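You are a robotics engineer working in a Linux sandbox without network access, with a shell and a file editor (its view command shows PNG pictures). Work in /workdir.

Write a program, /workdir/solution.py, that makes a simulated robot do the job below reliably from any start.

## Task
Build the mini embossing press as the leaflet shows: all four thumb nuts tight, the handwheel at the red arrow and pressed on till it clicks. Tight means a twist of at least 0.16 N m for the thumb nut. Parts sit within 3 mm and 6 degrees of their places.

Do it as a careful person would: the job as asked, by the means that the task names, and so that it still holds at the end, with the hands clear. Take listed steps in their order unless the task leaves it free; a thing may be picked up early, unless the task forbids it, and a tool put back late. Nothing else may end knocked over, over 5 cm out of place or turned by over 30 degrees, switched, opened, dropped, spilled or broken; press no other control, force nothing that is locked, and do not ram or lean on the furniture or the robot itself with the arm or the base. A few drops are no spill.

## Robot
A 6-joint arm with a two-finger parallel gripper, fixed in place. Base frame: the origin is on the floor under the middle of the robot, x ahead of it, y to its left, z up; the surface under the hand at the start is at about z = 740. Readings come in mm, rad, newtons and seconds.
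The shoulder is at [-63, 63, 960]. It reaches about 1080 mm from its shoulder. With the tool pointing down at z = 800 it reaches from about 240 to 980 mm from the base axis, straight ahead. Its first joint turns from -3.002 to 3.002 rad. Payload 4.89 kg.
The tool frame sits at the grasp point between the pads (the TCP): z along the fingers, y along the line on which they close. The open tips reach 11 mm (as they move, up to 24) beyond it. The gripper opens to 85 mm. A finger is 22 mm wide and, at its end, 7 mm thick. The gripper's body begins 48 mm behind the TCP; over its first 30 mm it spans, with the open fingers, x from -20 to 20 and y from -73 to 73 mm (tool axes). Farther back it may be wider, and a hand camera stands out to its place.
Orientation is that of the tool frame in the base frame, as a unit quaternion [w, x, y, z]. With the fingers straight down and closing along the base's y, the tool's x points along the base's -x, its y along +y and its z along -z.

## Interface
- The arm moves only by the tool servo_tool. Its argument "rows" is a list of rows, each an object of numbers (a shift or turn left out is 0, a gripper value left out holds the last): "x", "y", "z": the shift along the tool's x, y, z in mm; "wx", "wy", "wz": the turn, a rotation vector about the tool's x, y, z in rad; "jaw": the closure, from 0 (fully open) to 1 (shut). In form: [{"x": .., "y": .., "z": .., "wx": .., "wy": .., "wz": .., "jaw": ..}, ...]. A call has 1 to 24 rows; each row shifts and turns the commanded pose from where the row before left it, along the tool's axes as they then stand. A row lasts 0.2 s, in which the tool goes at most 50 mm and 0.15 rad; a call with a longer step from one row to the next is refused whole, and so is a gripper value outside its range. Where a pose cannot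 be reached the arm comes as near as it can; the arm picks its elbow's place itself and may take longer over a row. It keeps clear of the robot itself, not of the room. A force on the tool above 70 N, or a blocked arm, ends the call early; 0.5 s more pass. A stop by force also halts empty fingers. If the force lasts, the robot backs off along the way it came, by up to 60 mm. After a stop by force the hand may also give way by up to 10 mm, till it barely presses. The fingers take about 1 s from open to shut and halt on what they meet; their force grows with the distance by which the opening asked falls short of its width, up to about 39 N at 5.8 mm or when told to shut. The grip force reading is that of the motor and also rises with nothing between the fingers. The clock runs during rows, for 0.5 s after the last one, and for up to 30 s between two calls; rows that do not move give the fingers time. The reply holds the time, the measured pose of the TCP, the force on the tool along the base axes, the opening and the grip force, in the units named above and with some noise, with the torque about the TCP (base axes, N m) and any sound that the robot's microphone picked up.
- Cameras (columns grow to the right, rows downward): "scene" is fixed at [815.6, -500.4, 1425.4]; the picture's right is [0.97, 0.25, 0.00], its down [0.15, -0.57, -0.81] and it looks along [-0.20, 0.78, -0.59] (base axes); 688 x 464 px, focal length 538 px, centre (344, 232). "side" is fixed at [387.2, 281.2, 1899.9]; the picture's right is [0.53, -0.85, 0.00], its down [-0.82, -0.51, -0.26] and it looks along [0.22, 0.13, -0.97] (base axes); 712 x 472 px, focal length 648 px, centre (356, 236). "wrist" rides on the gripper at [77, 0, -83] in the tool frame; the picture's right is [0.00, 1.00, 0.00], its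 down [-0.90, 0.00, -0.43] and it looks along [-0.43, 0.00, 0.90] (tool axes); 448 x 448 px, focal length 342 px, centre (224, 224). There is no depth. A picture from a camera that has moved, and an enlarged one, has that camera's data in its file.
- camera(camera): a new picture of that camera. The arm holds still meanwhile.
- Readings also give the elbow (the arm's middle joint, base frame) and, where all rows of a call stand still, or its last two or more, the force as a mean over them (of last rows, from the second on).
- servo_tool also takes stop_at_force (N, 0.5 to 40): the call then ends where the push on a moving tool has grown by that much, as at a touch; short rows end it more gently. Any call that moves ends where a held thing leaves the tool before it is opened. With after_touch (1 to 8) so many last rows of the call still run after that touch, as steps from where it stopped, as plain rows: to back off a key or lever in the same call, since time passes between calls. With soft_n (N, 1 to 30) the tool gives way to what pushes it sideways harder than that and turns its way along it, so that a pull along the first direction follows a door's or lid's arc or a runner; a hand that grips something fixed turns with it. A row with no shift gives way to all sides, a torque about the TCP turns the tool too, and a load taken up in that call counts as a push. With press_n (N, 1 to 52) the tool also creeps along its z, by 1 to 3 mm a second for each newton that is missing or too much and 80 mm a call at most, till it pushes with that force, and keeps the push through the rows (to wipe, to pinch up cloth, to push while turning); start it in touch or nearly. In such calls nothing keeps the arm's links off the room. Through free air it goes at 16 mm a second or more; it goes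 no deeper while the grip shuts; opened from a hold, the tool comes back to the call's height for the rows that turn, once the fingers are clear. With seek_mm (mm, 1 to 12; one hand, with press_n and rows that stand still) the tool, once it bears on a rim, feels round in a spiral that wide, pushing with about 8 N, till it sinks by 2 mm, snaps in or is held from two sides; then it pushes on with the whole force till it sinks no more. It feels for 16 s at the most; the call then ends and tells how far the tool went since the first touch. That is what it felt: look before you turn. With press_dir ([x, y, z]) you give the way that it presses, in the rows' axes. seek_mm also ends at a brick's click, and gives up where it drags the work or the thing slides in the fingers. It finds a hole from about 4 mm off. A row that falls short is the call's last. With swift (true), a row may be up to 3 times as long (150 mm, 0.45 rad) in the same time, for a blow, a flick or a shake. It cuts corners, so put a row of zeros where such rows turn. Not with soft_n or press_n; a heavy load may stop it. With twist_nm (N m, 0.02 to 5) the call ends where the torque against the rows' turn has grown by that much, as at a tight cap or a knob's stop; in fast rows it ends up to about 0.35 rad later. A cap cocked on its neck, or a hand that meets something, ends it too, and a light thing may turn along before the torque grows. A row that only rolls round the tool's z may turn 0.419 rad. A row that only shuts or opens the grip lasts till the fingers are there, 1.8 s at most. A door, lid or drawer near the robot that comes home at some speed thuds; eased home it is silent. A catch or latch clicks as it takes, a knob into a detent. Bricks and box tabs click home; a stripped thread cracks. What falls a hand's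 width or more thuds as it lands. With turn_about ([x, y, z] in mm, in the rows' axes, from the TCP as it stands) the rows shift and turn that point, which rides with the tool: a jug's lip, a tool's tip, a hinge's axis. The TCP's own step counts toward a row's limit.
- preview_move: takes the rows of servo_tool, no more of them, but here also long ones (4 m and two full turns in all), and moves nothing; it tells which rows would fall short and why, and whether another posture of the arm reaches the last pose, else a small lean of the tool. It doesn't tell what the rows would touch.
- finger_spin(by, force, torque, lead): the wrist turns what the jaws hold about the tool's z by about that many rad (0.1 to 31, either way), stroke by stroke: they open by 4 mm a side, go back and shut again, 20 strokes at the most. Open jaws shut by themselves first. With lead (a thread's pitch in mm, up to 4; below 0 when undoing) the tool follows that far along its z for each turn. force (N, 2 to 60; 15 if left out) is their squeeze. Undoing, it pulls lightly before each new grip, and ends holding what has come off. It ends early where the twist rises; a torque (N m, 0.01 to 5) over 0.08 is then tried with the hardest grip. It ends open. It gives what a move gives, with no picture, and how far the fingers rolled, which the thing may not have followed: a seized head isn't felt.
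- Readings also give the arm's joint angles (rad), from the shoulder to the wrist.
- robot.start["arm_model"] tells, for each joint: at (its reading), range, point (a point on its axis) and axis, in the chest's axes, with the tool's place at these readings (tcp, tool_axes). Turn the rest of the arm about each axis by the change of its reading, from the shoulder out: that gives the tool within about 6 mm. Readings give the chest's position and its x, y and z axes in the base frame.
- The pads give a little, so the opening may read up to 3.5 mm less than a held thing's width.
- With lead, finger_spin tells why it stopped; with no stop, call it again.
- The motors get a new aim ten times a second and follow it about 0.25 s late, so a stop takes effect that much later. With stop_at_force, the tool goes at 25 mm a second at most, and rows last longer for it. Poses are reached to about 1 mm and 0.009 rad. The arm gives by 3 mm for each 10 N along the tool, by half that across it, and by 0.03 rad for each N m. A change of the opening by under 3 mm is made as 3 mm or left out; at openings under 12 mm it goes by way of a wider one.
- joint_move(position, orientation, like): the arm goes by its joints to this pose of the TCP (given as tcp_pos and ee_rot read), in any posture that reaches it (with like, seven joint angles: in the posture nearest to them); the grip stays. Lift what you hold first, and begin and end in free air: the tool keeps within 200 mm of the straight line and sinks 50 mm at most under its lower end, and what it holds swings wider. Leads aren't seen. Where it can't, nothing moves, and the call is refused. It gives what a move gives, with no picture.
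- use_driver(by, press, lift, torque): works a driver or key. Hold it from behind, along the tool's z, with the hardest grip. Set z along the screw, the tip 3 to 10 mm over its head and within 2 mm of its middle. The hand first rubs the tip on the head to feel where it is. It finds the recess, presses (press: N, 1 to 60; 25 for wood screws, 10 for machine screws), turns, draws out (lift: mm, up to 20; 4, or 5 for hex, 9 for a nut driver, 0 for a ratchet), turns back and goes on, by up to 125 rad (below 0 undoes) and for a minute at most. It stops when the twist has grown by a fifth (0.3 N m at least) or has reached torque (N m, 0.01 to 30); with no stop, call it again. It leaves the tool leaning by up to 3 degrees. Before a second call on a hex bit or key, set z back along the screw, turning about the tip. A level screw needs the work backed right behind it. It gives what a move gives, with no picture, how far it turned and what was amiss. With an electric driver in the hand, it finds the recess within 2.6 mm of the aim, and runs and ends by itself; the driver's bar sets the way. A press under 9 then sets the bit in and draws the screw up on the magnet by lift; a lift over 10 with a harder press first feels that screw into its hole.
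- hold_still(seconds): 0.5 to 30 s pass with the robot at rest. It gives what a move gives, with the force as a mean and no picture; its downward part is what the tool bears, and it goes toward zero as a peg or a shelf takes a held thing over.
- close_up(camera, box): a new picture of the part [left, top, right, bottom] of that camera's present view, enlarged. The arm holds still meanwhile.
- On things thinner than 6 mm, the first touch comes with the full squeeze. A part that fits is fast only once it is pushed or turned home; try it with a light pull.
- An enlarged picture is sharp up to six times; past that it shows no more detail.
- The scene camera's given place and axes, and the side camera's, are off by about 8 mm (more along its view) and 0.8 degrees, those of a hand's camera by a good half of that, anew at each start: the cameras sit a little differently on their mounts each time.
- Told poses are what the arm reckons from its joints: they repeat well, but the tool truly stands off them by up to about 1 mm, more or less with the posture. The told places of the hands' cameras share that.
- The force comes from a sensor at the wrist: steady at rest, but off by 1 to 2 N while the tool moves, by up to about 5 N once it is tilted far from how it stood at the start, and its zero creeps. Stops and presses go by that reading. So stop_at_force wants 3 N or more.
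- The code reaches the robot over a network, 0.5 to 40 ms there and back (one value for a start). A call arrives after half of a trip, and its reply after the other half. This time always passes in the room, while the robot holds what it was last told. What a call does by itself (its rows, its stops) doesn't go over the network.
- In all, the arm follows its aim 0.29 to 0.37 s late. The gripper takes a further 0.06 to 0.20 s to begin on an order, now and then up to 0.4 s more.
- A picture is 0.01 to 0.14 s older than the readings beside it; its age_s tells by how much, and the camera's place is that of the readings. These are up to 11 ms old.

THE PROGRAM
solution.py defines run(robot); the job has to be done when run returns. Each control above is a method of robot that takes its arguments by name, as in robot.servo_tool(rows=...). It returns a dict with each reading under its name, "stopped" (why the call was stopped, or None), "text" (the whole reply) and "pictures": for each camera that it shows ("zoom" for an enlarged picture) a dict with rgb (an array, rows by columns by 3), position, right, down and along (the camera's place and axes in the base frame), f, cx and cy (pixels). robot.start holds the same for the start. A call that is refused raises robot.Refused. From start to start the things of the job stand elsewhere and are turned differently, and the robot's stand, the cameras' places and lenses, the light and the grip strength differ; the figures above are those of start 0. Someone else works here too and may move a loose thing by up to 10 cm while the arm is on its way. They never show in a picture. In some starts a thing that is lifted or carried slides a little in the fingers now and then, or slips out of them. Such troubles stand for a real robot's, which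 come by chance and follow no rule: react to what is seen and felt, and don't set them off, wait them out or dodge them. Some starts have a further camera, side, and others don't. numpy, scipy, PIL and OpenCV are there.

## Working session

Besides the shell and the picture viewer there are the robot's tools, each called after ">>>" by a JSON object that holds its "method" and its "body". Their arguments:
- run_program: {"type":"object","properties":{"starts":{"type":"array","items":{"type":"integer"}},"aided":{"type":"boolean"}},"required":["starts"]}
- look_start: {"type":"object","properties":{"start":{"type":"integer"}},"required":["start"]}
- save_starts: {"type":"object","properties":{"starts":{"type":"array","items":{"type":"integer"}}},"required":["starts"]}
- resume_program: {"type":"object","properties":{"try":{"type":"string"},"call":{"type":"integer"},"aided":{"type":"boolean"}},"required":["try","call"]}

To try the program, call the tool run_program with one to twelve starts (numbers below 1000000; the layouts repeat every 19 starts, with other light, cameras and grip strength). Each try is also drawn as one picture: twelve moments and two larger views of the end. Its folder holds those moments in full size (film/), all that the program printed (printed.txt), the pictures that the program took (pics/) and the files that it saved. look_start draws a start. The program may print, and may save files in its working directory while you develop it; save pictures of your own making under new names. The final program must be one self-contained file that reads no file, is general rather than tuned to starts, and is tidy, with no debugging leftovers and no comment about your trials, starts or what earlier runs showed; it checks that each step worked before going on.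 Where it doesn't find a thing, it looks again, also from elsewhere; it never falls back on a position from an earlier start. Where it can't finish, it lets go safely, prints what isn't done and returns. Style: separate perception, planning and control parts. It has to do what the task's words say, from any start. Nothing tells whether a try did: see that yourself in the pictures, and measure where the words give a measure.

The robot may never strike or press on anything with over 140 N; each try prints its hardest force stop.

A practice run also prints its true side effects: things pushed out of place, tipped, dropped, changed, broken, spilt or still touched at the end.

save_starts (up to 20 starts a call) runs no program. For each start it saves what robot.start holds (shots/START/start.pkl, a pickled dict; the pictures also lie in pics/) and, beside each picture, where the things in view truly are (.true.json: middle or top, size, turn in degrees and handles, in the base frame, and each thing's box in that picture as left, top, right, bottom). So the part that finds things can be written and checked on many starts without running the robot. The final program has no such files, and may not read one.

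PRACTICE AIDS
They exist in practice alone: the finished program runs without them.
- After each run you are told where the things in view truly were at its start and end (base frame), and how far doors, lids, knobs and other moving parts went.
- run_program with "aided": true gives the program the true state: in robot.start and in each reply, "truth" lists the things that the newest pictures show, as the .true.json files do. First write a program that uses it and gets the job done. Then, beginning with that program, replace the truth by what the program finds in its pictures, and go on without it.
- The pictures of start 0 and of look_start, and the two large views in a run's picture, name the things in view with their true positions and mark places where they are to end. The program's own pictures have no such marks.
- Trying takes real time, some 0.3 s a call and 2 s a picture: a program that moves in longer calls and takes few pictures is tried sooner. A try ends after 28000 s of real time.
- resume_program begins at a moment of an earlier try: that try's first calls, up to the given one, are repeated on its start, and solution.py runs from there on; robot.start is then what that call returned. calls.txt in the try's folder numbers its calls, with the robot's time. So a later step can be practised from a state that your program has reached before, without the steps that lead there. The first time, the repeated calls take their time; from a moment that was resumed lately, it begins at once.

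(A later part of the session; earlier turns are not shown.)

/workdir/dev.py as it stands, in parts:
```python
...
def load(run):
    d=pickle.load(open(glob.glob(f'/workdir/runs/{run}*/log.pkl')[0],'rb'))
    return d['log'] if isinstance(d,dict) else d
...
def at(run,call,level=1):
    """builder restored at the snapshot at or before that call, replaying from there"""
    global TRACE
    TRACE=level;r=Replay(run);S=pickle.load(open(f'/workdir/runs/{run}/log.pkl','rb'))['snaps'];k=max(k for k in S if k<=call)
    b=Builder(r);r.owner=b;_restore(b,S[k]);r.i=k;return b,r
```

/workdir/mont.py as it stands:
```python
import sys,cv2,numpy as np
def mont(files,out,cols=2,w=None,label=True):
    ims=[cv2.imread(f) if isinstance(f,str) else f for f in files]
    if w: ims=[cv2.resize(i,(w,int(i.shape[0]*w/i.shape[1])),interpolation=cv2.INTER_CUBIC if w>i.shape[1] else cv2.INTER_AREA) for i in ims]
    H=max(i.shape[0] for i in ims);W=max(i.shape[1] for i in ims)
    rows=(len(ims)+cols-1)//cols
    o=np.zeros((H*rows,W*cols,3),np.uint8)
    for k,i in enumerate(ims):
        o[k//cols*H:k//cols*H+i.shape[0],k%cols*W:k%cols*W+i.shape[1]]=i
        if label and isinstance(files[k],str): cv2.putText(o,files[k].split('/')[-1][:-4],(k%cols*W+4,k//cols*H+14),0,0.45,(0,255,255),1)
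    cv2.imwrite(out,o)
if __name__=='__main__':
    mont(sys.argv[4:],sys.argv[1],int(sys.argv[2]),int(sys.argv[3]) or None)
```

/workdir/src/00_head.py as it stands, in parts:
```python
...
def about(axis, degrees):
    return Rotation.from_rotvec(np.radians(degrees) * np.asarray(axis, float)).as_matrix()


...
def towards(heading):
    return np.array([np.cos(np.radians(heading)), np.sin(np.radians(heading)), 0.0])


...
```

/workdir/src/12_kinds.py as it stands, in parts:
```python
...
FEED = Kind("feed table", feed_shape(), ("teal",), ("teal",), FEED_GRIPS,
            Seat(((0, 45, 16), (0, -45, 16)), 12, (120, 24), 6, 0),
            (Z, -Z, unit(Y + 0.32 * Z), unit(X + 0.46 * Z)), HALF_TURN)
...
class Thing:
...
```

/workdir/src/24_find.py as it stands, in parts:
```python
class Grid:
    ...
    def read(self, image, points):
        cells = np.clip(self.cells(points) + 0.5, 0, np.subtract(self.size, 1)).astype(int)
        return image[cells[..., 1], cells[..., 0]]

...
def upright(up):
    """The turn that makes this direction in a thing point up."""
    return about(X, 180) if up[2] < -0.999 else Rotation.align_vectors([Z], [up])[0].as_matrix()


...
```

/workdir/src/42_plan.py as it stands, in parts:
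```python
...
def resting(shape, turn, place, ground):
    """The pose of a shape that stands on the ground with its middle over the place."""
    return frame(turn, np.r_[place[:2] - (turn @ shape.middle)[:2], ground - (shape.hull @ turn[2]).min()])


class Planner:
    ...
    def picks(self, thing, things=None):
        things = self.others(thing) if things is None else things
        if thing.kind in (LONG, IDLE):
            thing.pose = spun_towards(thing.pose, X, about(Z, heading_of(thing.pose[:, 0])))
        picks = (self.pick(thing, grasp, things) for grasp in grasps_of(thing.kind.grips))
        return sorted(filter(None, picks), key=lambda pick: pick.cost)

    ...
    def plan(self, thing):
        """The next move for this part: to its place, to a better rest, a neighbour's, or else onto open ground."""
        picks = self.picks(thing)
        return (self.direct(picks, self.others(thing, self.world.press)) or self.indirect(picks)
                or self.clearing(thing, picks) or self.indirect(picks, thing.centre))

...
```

```bash
cd /workdir && cat > t71.py <<'EOF'
exec(open('dev.py').read())
b,r=at('033_start136',193,0);w=b.world;P=b.planner
feed=next(t for t in w.loose if t.kind is FEED);w.loose.remove(feed)
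o=P.kinematics.origin
for name,up in (('upright',Z),('on side',FEED.ups[2]),('on end',FEED.ups[3]),('flipped',-Z)):
    print(name,end=': ')
    for h in range(0,180 if name in('upright','flipped') else 360,15 if name=='upright' else 30):
        best=None
        for rad in range(1150,980,-10):
            t=Thing(FEED,resting(FEED.shape,about(Z,15+h)@upright(up),o+rad*towards(15),w.site.level))
            pk=P.picks(t)
            if pk:
                w.loose.append(t);pl=P.plan(t);w.loose.remove(t)
                if pl: best=rad;break
        print(h,best,end=', ',flush=True)
    print()
EOF
time python t71.py; python - <<'EOF'
import json,glob,numpy as np
R=[]
for f in glob.glob('/workdir/shots/*/pics/000_scene.true.json'):
    d=json.load(open(f));d=d if isinstance(d,list) else d.get('things',d)
    if not R: print(str(d)[:300])
    R.append(max((round(float(np.hypot(t['middle'][0]-60,t['middle'][1]))),round(t['middle'][2])) for t in d if 'feed' in t['name']))
print(sorted(R))
EOF
```

```text
upright: 0 1120, 15 1110, 30 1090, 45 1070, 60 1090, 75 1090, 90 1080, 105 1100, 120 1090, 135 1080, 150 1080, 165 1110, 
on side: 0 990, 30 1020, 60 1050, 90 1070, 120 1050, 150 1020, 180 1000, 210 1040, 240 1100, 270 1110, 300 1110, 330 1060, 
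on end: 0 1100, 30 1080, 60 1000, 90 None, 120 990, 150 1060, 180 1090, 210 1060, 240 1000, 270 None, 300 990, 330 1070, 
flipped: 0 1110, 30 1090, 60 1040, 90 1060, 120 1050, 150 1070, 
[{'name': 'press base', 'centre': [571.0, 442.0, 801.0], 'size': [170.0, 150.0, 121.0], 'yaw': 27.0, 'tilt': 0, 'foot_top_z': [740.0, 861.0], 'box': [345, 177, 429, 254]}, {'name': 'foot bearing', 'centre': [397.0, 486.0, 765.0], 'size': [18.0, 76.0, 34.0], 'yaw': 147.0, 'tilt': 0, 'foot_top_z': [74
real	2m26.865s
user	2m25.105s
sys	0m0.256s
Traceback (most recent call last):
  File "<stdin>", line 6, in <module>
  File "<stdin>", line 6, in <genexpr>
KeyError: 'middle'
```

```bash
cd /workdir && ls && wc -l src/* && cat build.py && cat src/42_plan*
```

```text
B.npy
__pycache__
build.py
collect.py
dev.py
dims.py
e1.py
e2.py
e3.py
e4.py
ed.py
he0.npy
held_0.pkl
held_1.pkl
lint.py
meas.py
mkexp.py
mont.py
o0.txt
o1.txt
old
pics
pr.sh
res_0.pkl
res_1.pkl
runs
shots
showlog.py
sm.sh
solution.py
src
start0
t1.py
t10.py
t11.py
t12.py
t13.py
t14.py
t15.py
t16.py
t17.py
t18.py
t19.py
t2.py
t20.py
t21.py
t22.py
t23.py
t24.py
t25.py
t26.py
t27.py
t28.py
t29.py
t3.py
t30.py
t31.py
t32.py
t33.py
t34.py
t35.py
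t36.py
t37.py
t38.py
t39.py
t4.py
t40.py
t41.py
t42.py
t43.py
t44.py
t45.py
t46.py
t47.py
t48.py
t49.py
t5.py
t50.py
t51.py
t52.py
t53.py
t54.py
t55.py
t56.py
t57.py
t58.py
t59.py
t6.py
t60.py
t61.py
t62.py
t63.py
t64.py
t65.py
t66.py
t67.py
t68.py
t69.py
t7.py
t70.py
t71.py
t8.py
t9.py
tail_dev.py
v
xl2.py
xlib.py
    80 src/00_head.py
   273 src/10_shapes.py
   123 src/12_kinds.py
   191 src/20_views.py
   138 src/22_fit.py
   327 src/24_find.py
   204 src/26_world.py
    65 src/40_kin.py
   442 src/42_plan.py
   115 src/50_arm.py
   576 src/60_job.py
  2534 total
import glob,sys,re
parts=[open(f).read().strip('\n') for f in sorted(glob.glob('/workdir/src/[0-9]*.py'))]
text='\n\n\n'.join(parts)+'\n'
if 'final' in sys.argv:
    text=re.sub(r'\n\n\ndef trace\(.*?print\(\*words\)','',text,flags=re.S)
    text='\n'.join(l for l in text.split('\n') if not l.lstrip().startswith('trace('))
else:
    text+=open('/workdir/tail_dev.py').read()+''.join(a+'\n' for a in sys.argv[1:])
compile(text,'solution.py','exec')
open('/workdir/solution.py','w').write(text);print(len(text.split('\n')),'lines')
@dataclass
class Grasp:
    """A part's pose in the tool frame, with its width there."""
    hold: np.ndarray
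    width: float
    cost: float = 0.0


@dataclass
class Pick:
    thing: Thing
    grasp: Grasp
    opening: float
    cost: float

    @property
    def tool(self):
        return self.thing.pose @ inv(self.grasp.hold)


@dataclass
class Plan:
    """A pick and where the part then goes: a pose in the base's axes if it is fitted, else one on the table."""
    pick: Pick
    goal: np.ndarray
    fitted: bool
    cost: float = 0.0


@dataclass
class Stroke:
    """A push with shut fingers from a tool pose along a run."""
    start: np.ndarray
    run: np.ndarray


def grasps_of(grips):
    result = []
    for grip in grips:
        down = X if grip.across[2] > 0.9 else unit(grip.across[2] * grip.across - Z)
        for lean, side in itertools.product(grip.leans, (1, -1)):
            z = about(grip.across, lean) @ down
            x = np.cross(grip.across, z)
            place = grip.anchor + z * (grip.depth - tip_reach(grip.width)) + x * grip.slide
            tool = frame(np.column_stack([side * x, side * grip.across, z]), place)
            result.append(Grasp(inv(tool), grip.width, grip.cost))
    return result


def tilt_of(tool):
    return np.degrees(np.arccos(np.clip(-tool[2, 2], -1, 1)))


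def way_out(tool):
    """The direction in which open fingers leave a part: as nearly up as their faces allow."""
    return unit(Z - tool[2, 1] * tool[:3, 1])


def resting(shape, turn, place, ground):
    """The pose of a shape that stands on the ground with its middle over the place."""
    return frame(turn, np.r_[place[:2] - (turn @ shape.middle)[:2], ground - (shape.hull @ turn[2]).min()])


class Planner:
    """Chooses grasps, places, viewpoints and routes that the arm can reach and that keep clear of everything."""

    AMPLE = 20.0

    def __init__(self, kinematics, world, mount):
        self.kinematics, self.world, self.mount = kinematics, world, mount

    def room_for(self, points, things):
        """The least distance, up to an ample one, between the points and the site or the things."""
        least = min(self.AMPLE, self.world.site.clearance(points).min())
        for thing in things if least > 0 else []:
            near = points[points[:, 2] < apply(thing.pose, thing.shape.hull)[:, 2].max() + least]
            near = near[np.square(near - thing.centre).sum(1) < (thing.shape.radius + least) ** 2]
            if len(near):
                least = min(least, thing.shape.solid.distance(apply(inv(thing.pose), near)).min())
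        return least

    def clearance(self, tools, opening, things, load=None, slack=1.0, margin=2.5):
        """How clear the hand, the arm and a load stay at these poses; negative if one is out of reach."""
        if not all(self.kinematics.reaches(tool, slack) for tool in tools):
            return -1.0
        skin, least = hand_shape(round(opening)).skin, self.AMPLE
        groups = [(skin[skin[:, 2] > -30], 0), (skin[skin[:, 2] <= -30], margin)]
        for points, spare in groups + ([(apply(load.pose, load.shape.skin), 0)] if load else []):
            if least > 0:
                swept = np.concatenate([apply(tool, points) for tool in tools])
                least = min(least, self.room_for(swept, things) - spare)
        if least > 0:
            swept = np.concatenate([self.kinematics.undersides(tool) for tool in tools])
            least = min(least, self.room_for(swept, things))
        return least

    def others(self, *excluded):
        return [thing for thing in self.world.things if thing not in excluded]

    # Routes

    def leg(self, start, end, stride):
        """Poses on an even sweep round the robot from one pose to the other, turning as the joints would."""
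        kinematics = self.kinematics
        first, last = (np.r_[kinematics.joints(pose), kinematics.polar(pose)] for pose in (start, end))
        for count in itertools.count(int(norm(end[:3, 3] - start[:3, 3]) / stride) + 1):
            poses = [frame(kinematics.orientation(q), kinematics.origin + radius * towards(heading) + height * Z)
                     for *q, radius, heading, height in np.linspace(first, last, count + 1)]
            steps = np.array([step_between(a, b) for a, b in zip(poses, poses[1:])])
            if norm(steps[:, :3], axis=1).max() <= stride and norm(steps[:, 3:], axis=1).max() < 8:
                return poses[1:]

    def raised(self, tool, height):
        """The pose lifted to that height, and drawn in or out as far as the arm's reach demands."""
        tool = shifted(tool, max(0.0, height - tool[2, 3]) * Z)
        outward = towards(self.kinematics.polar(tool)[1])
        candidates = (shifted(tool, distance * outward) for distance in sorted(range(-240, 200, 12), key=abs))
        return next((pose for pose in candidates if self.kinematics.reaches(pose, 0.5)), None)

    def stairs(self, start, poses, is_free):
        """Waypoints beneath the poses that keep a load as low as it can stay, and rise only where they must."""
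        waypoints = []
        for height in np.arange(start[2, 3], poses[0][2, 3] - 20, 20):
            low = list(itertools.takewhile(is_free, (shifted(pose, (height - pose[2, 3]) * Z) for pose in poses)))
            if len(low) > 3:
                waypoints, poses = waypoints + [low[0], low[-1]], poses[len(low) - 1:]
        return waypoints + [poses[0], poses[-1]]

    def route(self, start, end, opening, load=None):
        """One straight leg, or legs up, across and down that go no higher than need be; None if there are none."""
        def room(*poses):
            return self.clearance(poses, opening, self.world.things, load, 0)

        def beside_press(pose):
            middle = apply(inv(self.world.press.pose) @ pose, load.centre)
            return room(pose) > 17 and (abs(middle[:2]) > BASE.shape.hull.max(0)[:2] + 20).any()

        at_start, at_end = room(start), room(end)
        heights = max(start[2, 3], end[2, 3]) + np.array([0, 25, 50, 80, 120, 170, 230, 300])
        for needed in (14, 5) if at_end > 0 else ():
            if end[2, 3] < start[2, 3] + 40 or not load:
                if room(start, *self.leg(start, end, 16)) >= needed:
                    return [(start, end)]
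            for top, over in ((self.raised(start, height), self.raised(end, height)) for height in heights):
                across = [] if top is None or over is None else [top] + self.leg(top, over, 16)
                if (across and room(*across) >= needed
                        and (at_start <= 0 or room(*self.leg(start, top, 16)) >= min(needed, at_start / 2))
                        and room(*self.leg(over, end, 16)) >= min(needed, at_end / 2)):
                    middle = self.stairs(start, across, beside_press) if load else [top, over]
                    return [leg for leg in itertools.pairwise([start, *middle, end]) if norm(step_between(*leg)) > 0.05]
        return None

    def detour(self, start, end, opening, load=None):
        """A route that first steps aside, from under whatever bars the way up; None if there is none."""
        def room(*poses):
            return self.clearance(poses, opening, self.world.things, load, 0)

        ways = [unit(towards(heading) + rise * Z) for heading in range(0, 360, 30) for rise in (0, 1)]
        needed = min(room(start) - 1, 5)
        ways = [way for way in ways if room(*(shifted(start, run * way) for run in (6, 14, 24))) > needed]
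        ways.sort(key=lambda way: -room(*(shifted(start, 24 * way + rise * Z) for rise in range(0, 120, 15))))
        for aside in (shifted(start, 24 * way) for way in ways[:2]):
            legs = self.route(aside, end, opening, load)
            if legs:
                return [(start, aside)] + legs
        return None

    # Viewpoints

    def viewing(self, target, distance, turn):
        """The tool pose that has the target in the part of the picture that the fingers leave free."""
        sight = turn @ self.mount[:3, :3] @ about(X, 8) @ Z
        return frame(turn, target - distance * sight - turn @ self.mount[:3, 3])

    def viewpoints(self, target, distance, start, count, opening, load, apart=26):
        """Tool poses near the start that look at the target from different sides."""
        outward, here = heading_of(target - self.kinematics.origin), self.kinematics.joints(start)
        rated = []
        for heading, pitch, roll in itertools.product(range(0, 360, 45), (15, 0, -15, -30), (0, -15, 15, -30, 30)):
            tool = self.viewing(target, distance, pointing_down(outward + heading, pitch) @ about(X, roll))
            if self.kinematics.reaches(tool):
                sight = unit(target - apply(tool, self.mount[:3, 3]))
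                slant = np.degrees(np.arccos(-sight[2]))
                wrist_roll = abs(self.kinematics.joints(tool) - here)[5]
                rated.append((abs(slant - 24) / 10 + tilt_of(tool) / 25 + wrist_roll, tool, sight))
        chosen = []
        for _, tool, sight in sorted(rated, key=lambda entry: entry[0]):
            if len(chosen) < count and all(sight @ other < np.cos(np.radians(apart)) for _, other in chosen):
                if self.clearance([tool], opening, self.world.things, load) > 15:
                    chosen.append((tool, sight))
        return [tool for tool, _ in chosen]

    def survey(self, shift=0.0):
        """Tool poses high over the table that between them see all of it that is within reach."""
        site, poses = self.world.site, []
        for radius, target, azimuths in ((490, 565, range(-20, 100, 16)), (660, 850, range(76, -30, -16))):
            for azimuth in np.add(azimuths, shift):
                eye = self.kinematics.origin * [1, 1, 0] + (site.level + 430) * Z + radius * towards(azimuth)
                aim = eye + (target - radius) * towards(azimuth) - 430 * Z
                pitch = np.degrees(np.arcsin(-self.mount[0, 2]) - np.arctan2(target - radius, 430)) - 8
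                tool = self.viewing(aim, norm(aim - eye), pointing_down(azimuth, pitch))
                in_room = site.grid.read(site.indoors, np.array([tool[:3, 3], eye, aim])) > [150, 90, 0]
                if in_room.all() and self.clearance([tool], FULL_OPENING, []) > 10:
                    poses.append(tool)
        return poses

    def calibration(self):
        """Tool poses that see the base from two heights, turned and tilted all ways."""
        target, poses = apply(self.world.press.pose, 40 * Z), []
        outward = heading_of(target - self.kinematics.origin)
        stations = ((-150, 0, 360), (-100, 25, 270), (-60, -20, 360), (-20, 0, 250), (0, -25, 330), (20, 20, 380),
                    (60, -15, 260), (100, 25, 370), (150, 0, 260), (150, 25, 330), (90, 0, 300), (0, 5, 300))
        for heading, pitch, distance in stations:
            options = [self.viewing(target, distance, pointing_down(outward + heading, pitch + change))
                       for change in (0, 12, -12, 24)]
            poses += [tool for tool in options if self.clearance([tool], FULL_OPENING, self.world.things) > 15][:1]
        return poses

    # Picking and placing

    def pick(self, thing, grasp, things):
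        """The pick with the opening that keeps the fingers clearest, or None."""
        tool = thing.pose @ inv(grasp.hold)
        if tilt_of(tool) > 62 or abs(tool[2, 1]) > 0.7:
            return None
        own, shut = thing.shape.solid, hand_shape(round(grasp.width + 3)).skin
        if own.distance(apply(inv(grasp.hold), shut)).min() < 0.3 or self.clearance([tool], grasp.width, things) < 1.5:
            return None
        tools = [shifted(tool, back * way_out(tool)) for back in (0, 14, 30, 55)]
        openings = {min(grasp.width + 2 * gap, FULL_OPENING) for gap in ((9, 6, 4) if thing.kind is not BASE else (6,))}
        room, opening = max((self.clearance(tools, opening, things + [thing]), opening) for opening in openings)
        mishaps = sum(np.exp(-norm(step_between(tool, failed)) / 10) for failed in self.world.blocked)
        cost = grasp.cost + (tilt_of(tool) / 25) ** 2 + 6 / max(room, 1) + 8 * mishaps
        return Pick(thing, grasp, opening, cost) if room > 1.5 else None

    def picks(self, thing, things=None):
        things = self.others(thing) if things is None else things
        if thing.kind in (LONG, IDLE):
            thing.pose = spun_towards(thing.pose, X, about(Z, heading_of(thing.pose[:, 0])))
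        picks = (self.pick(thing, grasp, things) for grasp in grasps_of(thing.kind.grips))
        return sorted(filter(None, picks), key=lambda pick: pick.cost)

    def goals(self, kind):
        """The poses, in the base's axes, in which a part of the kind may still be fitted."""
        taken = [thing.pose[:3, 3] for thing in self.world.fitted if thing.kind is kind]
        free = [place for place in kind.seat.places if all(norm(place - other) > 20 for other in taken)]
        return [frame(turn, place) for place in free for turn in kind.seat.turns or kind.alike]

    def room_to_fit(self, kind, grasp, goal, things, press, slack=2.0):
        """How clear the hand stays while it fits a part held so; negative where it cannot."""
        seat, way = kind.seat, press.pose[:3, :3] @ kind.seat.way
        tool = shifted(press.pose @ goal @ inv(grasp.hold), seat.let_go * way)
        if tilt_of(tool) > seat.steepest + 5 * (2 - slack) or not self.kinematics.reaches(tool, slack):
            return -1.0
        tools = [shifted(tool, back * way) for back in (0, 12, *seat.looks)]
        room = self.clearance(tools, min(grasp.width + 7, FULL_OPENING), things + [press], slack=slack / 2, margin=0)
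        if kind is WHEEL and room > 0:
            wheels = np.concatenate([apply(pose @ grasp.hold, kind.shape.skin) for pose in tools])
            room = min(room, self.room_for(wheels, things) - 1)
        return room

    def fitting(self, kind, grasp, things, press=None):
        """The cost and the goal, in the base's axes, of the best way to fit a part held so; or None."""
        options, press = [], press or self.world.press
        for goal in self.goals(kind):
            room = self.room_to_fit(kind, grasp, goal, things, press)
            if room > 0.8:
                tool = press.pose @ goal @ inv(grasp.hold)
                wrist_roll, camera_low = self.kinematics.joints(tool)[5], tool[2, 0] < -0.5
                options.append(((tilt_of(tool) / 15) ** 2 + 3 / room + 0.1 * wrist_roll ** 2 + 2 * camera_low, goal))
        return min(options, key=lambda option: option[0], default=None)

    def direct(self, picks, things):
        """The best plan that takes a part straight to its place, or None."""
        best = None
        for pick in picks:
            if best and pick.cost > best.cost:
                break
            option = self.fitting(pick.thing.kind, pick.grasp, things)
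            if option and (best is None or pick.cost + option[0] < best.cost):
                best = Plan(pick, option[1], True, pick.cost + option[0])
        return best

    def open_ground(self, things, bare=False):
        """For each cell, how far it is to the nearest thing, edge of a mat or uneven ground."""
        site = self.world.site
        free = site.even & (cv2.morphologyEx(site.heights, cv2.MORPH_GRADIENT, np.ones((3, 3), np.uint8)) == 0)
        for thing in things:
            free &= ~site.grid.filled(apply(thing.pose, thing.shape.hull))
        return depth_in(free & (site.heights == site.level) if bare else free)

    def spots(self, shape, near, things):
        """Free spots for a part that are easy to reach, nearest first."""
        site = self.world.site
        places, room = site.grid.places[::14, ::14].reshape(-1, 2), self.open_ground(things)[::14, ::14].ravel()
        radius = norm(places - self.kinematics.origin[:2], axis=1)
        cramped, far = np.maximum(shape.radius + 45 - room, 0), np.maximum(radius - 780, 0)
        cost = norm(places - near[:2], axis=1) + 4 * cramped + 2 * far
        fine = (room > shape.radius + 6) & (radius > 420) & (radius < 860)
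        return places[fine][np.argsort(cost[fine])]

    def putting_down(self, thing, grasp, up, spots, things, then_fit):
        """A pose on one of the spots in which a part held so can be left with that side up; or None.

        With then_fit, up to so many such poses are tried for one from which the part can go straight to its place.
        """
        rest, outward = upright(up), heading_of(thing.centre - self.kinematics.origin)
        if tilt_of(frame(rest) @ inv(grasp.hold)) > 60 or abs((rest @ grasp.hold[1, :3])[2]) > 0.45:
            return None
        facing = heading_of(rest @ grasp.hold[1, :3]) - 90
        for spot, heading in itertools.product(spots, (0, 45, -45, 90, -90, 135, -135, 180)):
            pose = resting(thing.shape, about(Z, outward + heading - facing) @ rest, spot, self.world.site.ground(spot))
            tool = pose @ inv(grasp.hold)
            if self.clearance([tool], grasp.width, [], slack=2) < 1.5:
                continue
            tools = [shifted(tool, back * way_out(tool)) for back in (0, 25, 60)]
            if self.clearance(tools, min(grasp.width + 10, FULL_OPENING), things) > 1.5:
                loose = [other for other in things if other is not self.world.press]
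                if not then_fit or self.direct(self.picks(Thing(thing.kind, pose), things), loose):
                    return pose
                then_fit -= 1
                if not then_fit:
                    break
        return None

    def ups_of(self, thing):
        """How far the part is from upright, and the ways it may rest, each with that same measure, best first."""
        def askew(up):
            return np.degrees(np.arccos(np.clip(max((turn @ up)[2] for turn in thing.kind.alike), -1, 1)))

        ups = np.unique(np.round([turn @ up for up in thing.kind.ups for turn in thing.kind.alike], 6) + 0.0, axis=0)
        return askew(thing.pose[2, :3]), sorted(((askew(up), unit(up)) for up in ups), key=lambda pair: pair[0])

    def indirect(self, picks, aside=None):
        """A plan that leaves a part easier to take than it is now, or else aside from a point; or None."""
        if not picks:
            return None
        thing = picks[0].thing
        things, (now, ups) = self.others(thing), self.ups_of(thing)
        spots = self.spots(thing.shape, thing.centre, things)
        if aside is not None:
            spots = spots[norm(spots - aside[:2], axis=1) > 150]
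        for askew, up in ups:
            if askew < 1 or askew < now - 40 or aside is not None:
                leans = [pick.cost + (tilt_of(frame(upright(up)) @ inv(pick.grasp.hold)) / 25) ** 2 for pick in picks]
                then_fit = 3 if askew < 1 and aside is None else 0
                for index in np.argsort(leans)[:8]:
                    pose = self.putting_down(thing, picks[index].grasp, up, spots[:10], things, then_fit)
                    if pose is not None:
                        return Plan(picks[index], pose, False, leans[index] + 10)
        return None

    def clearing(self, thing, picks):
        """A plan that takes a neighbour of the part, or of the press, out of the hand's way; or None."""
        def carries(other):
            beneath = thing.centre - np.outer(np.arange(0, 60, 3), Z)
            return other.shape.solid.distance(apply(inv(other.pose), beneath)).min() < 3

        press = self.world.press
        neighbours = [other for other in self.others(thing, press) if not carries(other)]
        for point in (thing.centre, press.centre):
            for other in sorted(neighbours, key=lambda other: norm(other.centre - point))[:3]:
                rest = self.others(thing, other, press)
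                freed = self.picks(thing, rest + [press])
                plan = (freed and not picks or self.direct(freed, rest)) and self.indirect(self.picks(other), point)
                if plan:
                    return plan
        crowd = [other for other in neighbours
                 if not picks and norm(other.centre - thing.centre) < thing.shape.radius + other.shape.radius + 30]
        return next(filter(None, (self.indirect(self.picks(other), thing.centre) for other in crowd)), None)

    def plan(self, thing):
        """The next move for this part: to its place, to a better rest, a neighbour's, or else onto open ground."""
        picks = self.picks(thing)
        return (self.direct(picks, self.others(thing, self.world.press)) or self.indirect(picks)
                or self.clearing(thing, picks) or self.indirect(picks, thing.centre))

    # Pushing with shut fingers

    def stroke(self, tip, run, pushed, things):
        """The most upright stroke that takes the finger tips from that point along the run; or None."""
        for pitch, heading in itertools.product((0, 20, -20, 40, 55), range(0, 360, 45)):
            turn = pointing_down(heading_of(pushed.pose[:, 0]) + heading, pitch)
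            start = frame(turn, tip - tip_reach(0) * turn[:, 2] + 11 * abs(turn[2, 0]) * Z)
            if (self.clearance([shifted(start, height * Z) for height in (0, 20, 40)], 0, things + [pushed]) > 1.5
                    and self.clearance([shifted(start, share * run) for share in (0.3, 0.6, 1)], 0, things) > 1):
                return Stroke(start, run)
        return None

    def shoves(self, thing):
        """Strokes that push a part along its ground, first of all those after which it can be taken."""
        things, points, rated = self.others(thing), apply(thing.pose, thing.shape.skin), []
        lowest, ways = points[:, 2].min(), map(towards, heading_of(thing.pose[:, 0]) + np.arange(0, 360, 30))
        for way, distance in itertools.product(ways, (14, 30, 70)):
            if min(self.room_for(points + share * distance * way + 4 * Z, things) for share in (0.3, 0.6, 1)) > 0:
                back = ((thing.centre - points) @ way).max()
                paths = ((np.r_[(thing.centre - (back + gap) * way)[:2], height], (gap - 9 + distance) * way)
                         for height in (lowest + 4, thing.centre[2]) for gap in (15, 40))
                stroke = next(filter(None, (self.stroke(tip, run, thing, things) for tip, run in paths)), None)
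                moved = Thing(thing.kind, shifted(thing.pose, distance * way))
                if stroke and self.world.site.grid.read(self.world.site.area, moved.centre + 40 * way):
                    cost = min([pick.cost for pick in self.picks(moved, things)] + [50])
                    rated.append((cost + self.kinematics.polar(moved.pose)[0] / 100, stroke))
        return [stroke for _, stroke in sorted(rated, key=lambda pair: pair[0])]

    # The base's own place

    def suits(self, pose):
        """Whether the hand can work on all four posts and press the wheel on with the base at this pose."""
        press = Thing(BASE, pose, self.world.press.shape)
        over_posts = [frame(pointing_down(heading_of(post - self.kinematics.origin) + turn), post)
                      for post in apply(pose, POSTS + 140 * Z) for turn in (-135, -45, 45, 135)]
        wheel = apply(pose, [(x, y, 0) for x in (90, 115, 140, 165) for y in (-22, 22)])
        site = self.world.site
        return ((site.ground(wheel) == site.level).all() and self.clearance(over_posts, 40, [], slack=3) > 10 and
                any(self.fitting(WHEEL, grasp, [], press) for grasp in grasps_of(WHEEL.grips[3:4])))

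    def suits_well(self, pose):
        return all(self.suits(nudged(pose, np.array([0, 0, 0, 0, 0, angle]))) for angle in (0, -5, 5))

    def press_picks(self):
        """The ways to lift the press: by a socket while that is free, by the handle once the nuts are on."""
        grips = BASE.grips if self.world.lacking(NUT) else [HANDLE_GRIP]
        return list(filter(None, (self.pick(self.world.press, grasp, self.world.loose) for grasp in grasps_of(grips))))

    def press_move(self):
        """A plan that sets the base down where it suits, moving it as little as can be; or None."""
        press, site, loose, picks = self.world.press, self.world.site, self.world.loose, self.press_picks()
        room, rated = self.open_ground(loose, bare=True), []
        rim = np.array([(85 * x, 75 * y, 0) for x in np.linspace(-1, 1, 9) for y in np.linspace(-1, 1, 9)])
        shifts = np.array([(x, y, 0) for x in range(-180, 181, 12) for y in range(-180, 181, 12)], float)
        for angle in range(-180, 180, 10):
            turned = nudged(press.pose, np.array([0, 0, 0, 0, 0, angle]))
            least = site.grid.read(room, apply(turned, rim) + shifts[:, None]).min(1)
            costs = norm(shifts, axis=1) + abs(angle) / 2 + 4 * np.maximum(30 - least, 0)
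            rated += [(costs[k], shifted(turned, shifts[k])) for k in np.flatnonzero(least > 8)]
        for cost, pose in sorted(rated, key=lambda pair: pair[0])[:4000]:
            if self.suits_well(pose):
                for pick in sorted(picks, key=lambda pick: pick.cost):
                    if self.pick(Thing(BASE, pose, press.shape), pick.grasp, loose):
                        return Plan(pick, pose, False, cost)
        return None
```

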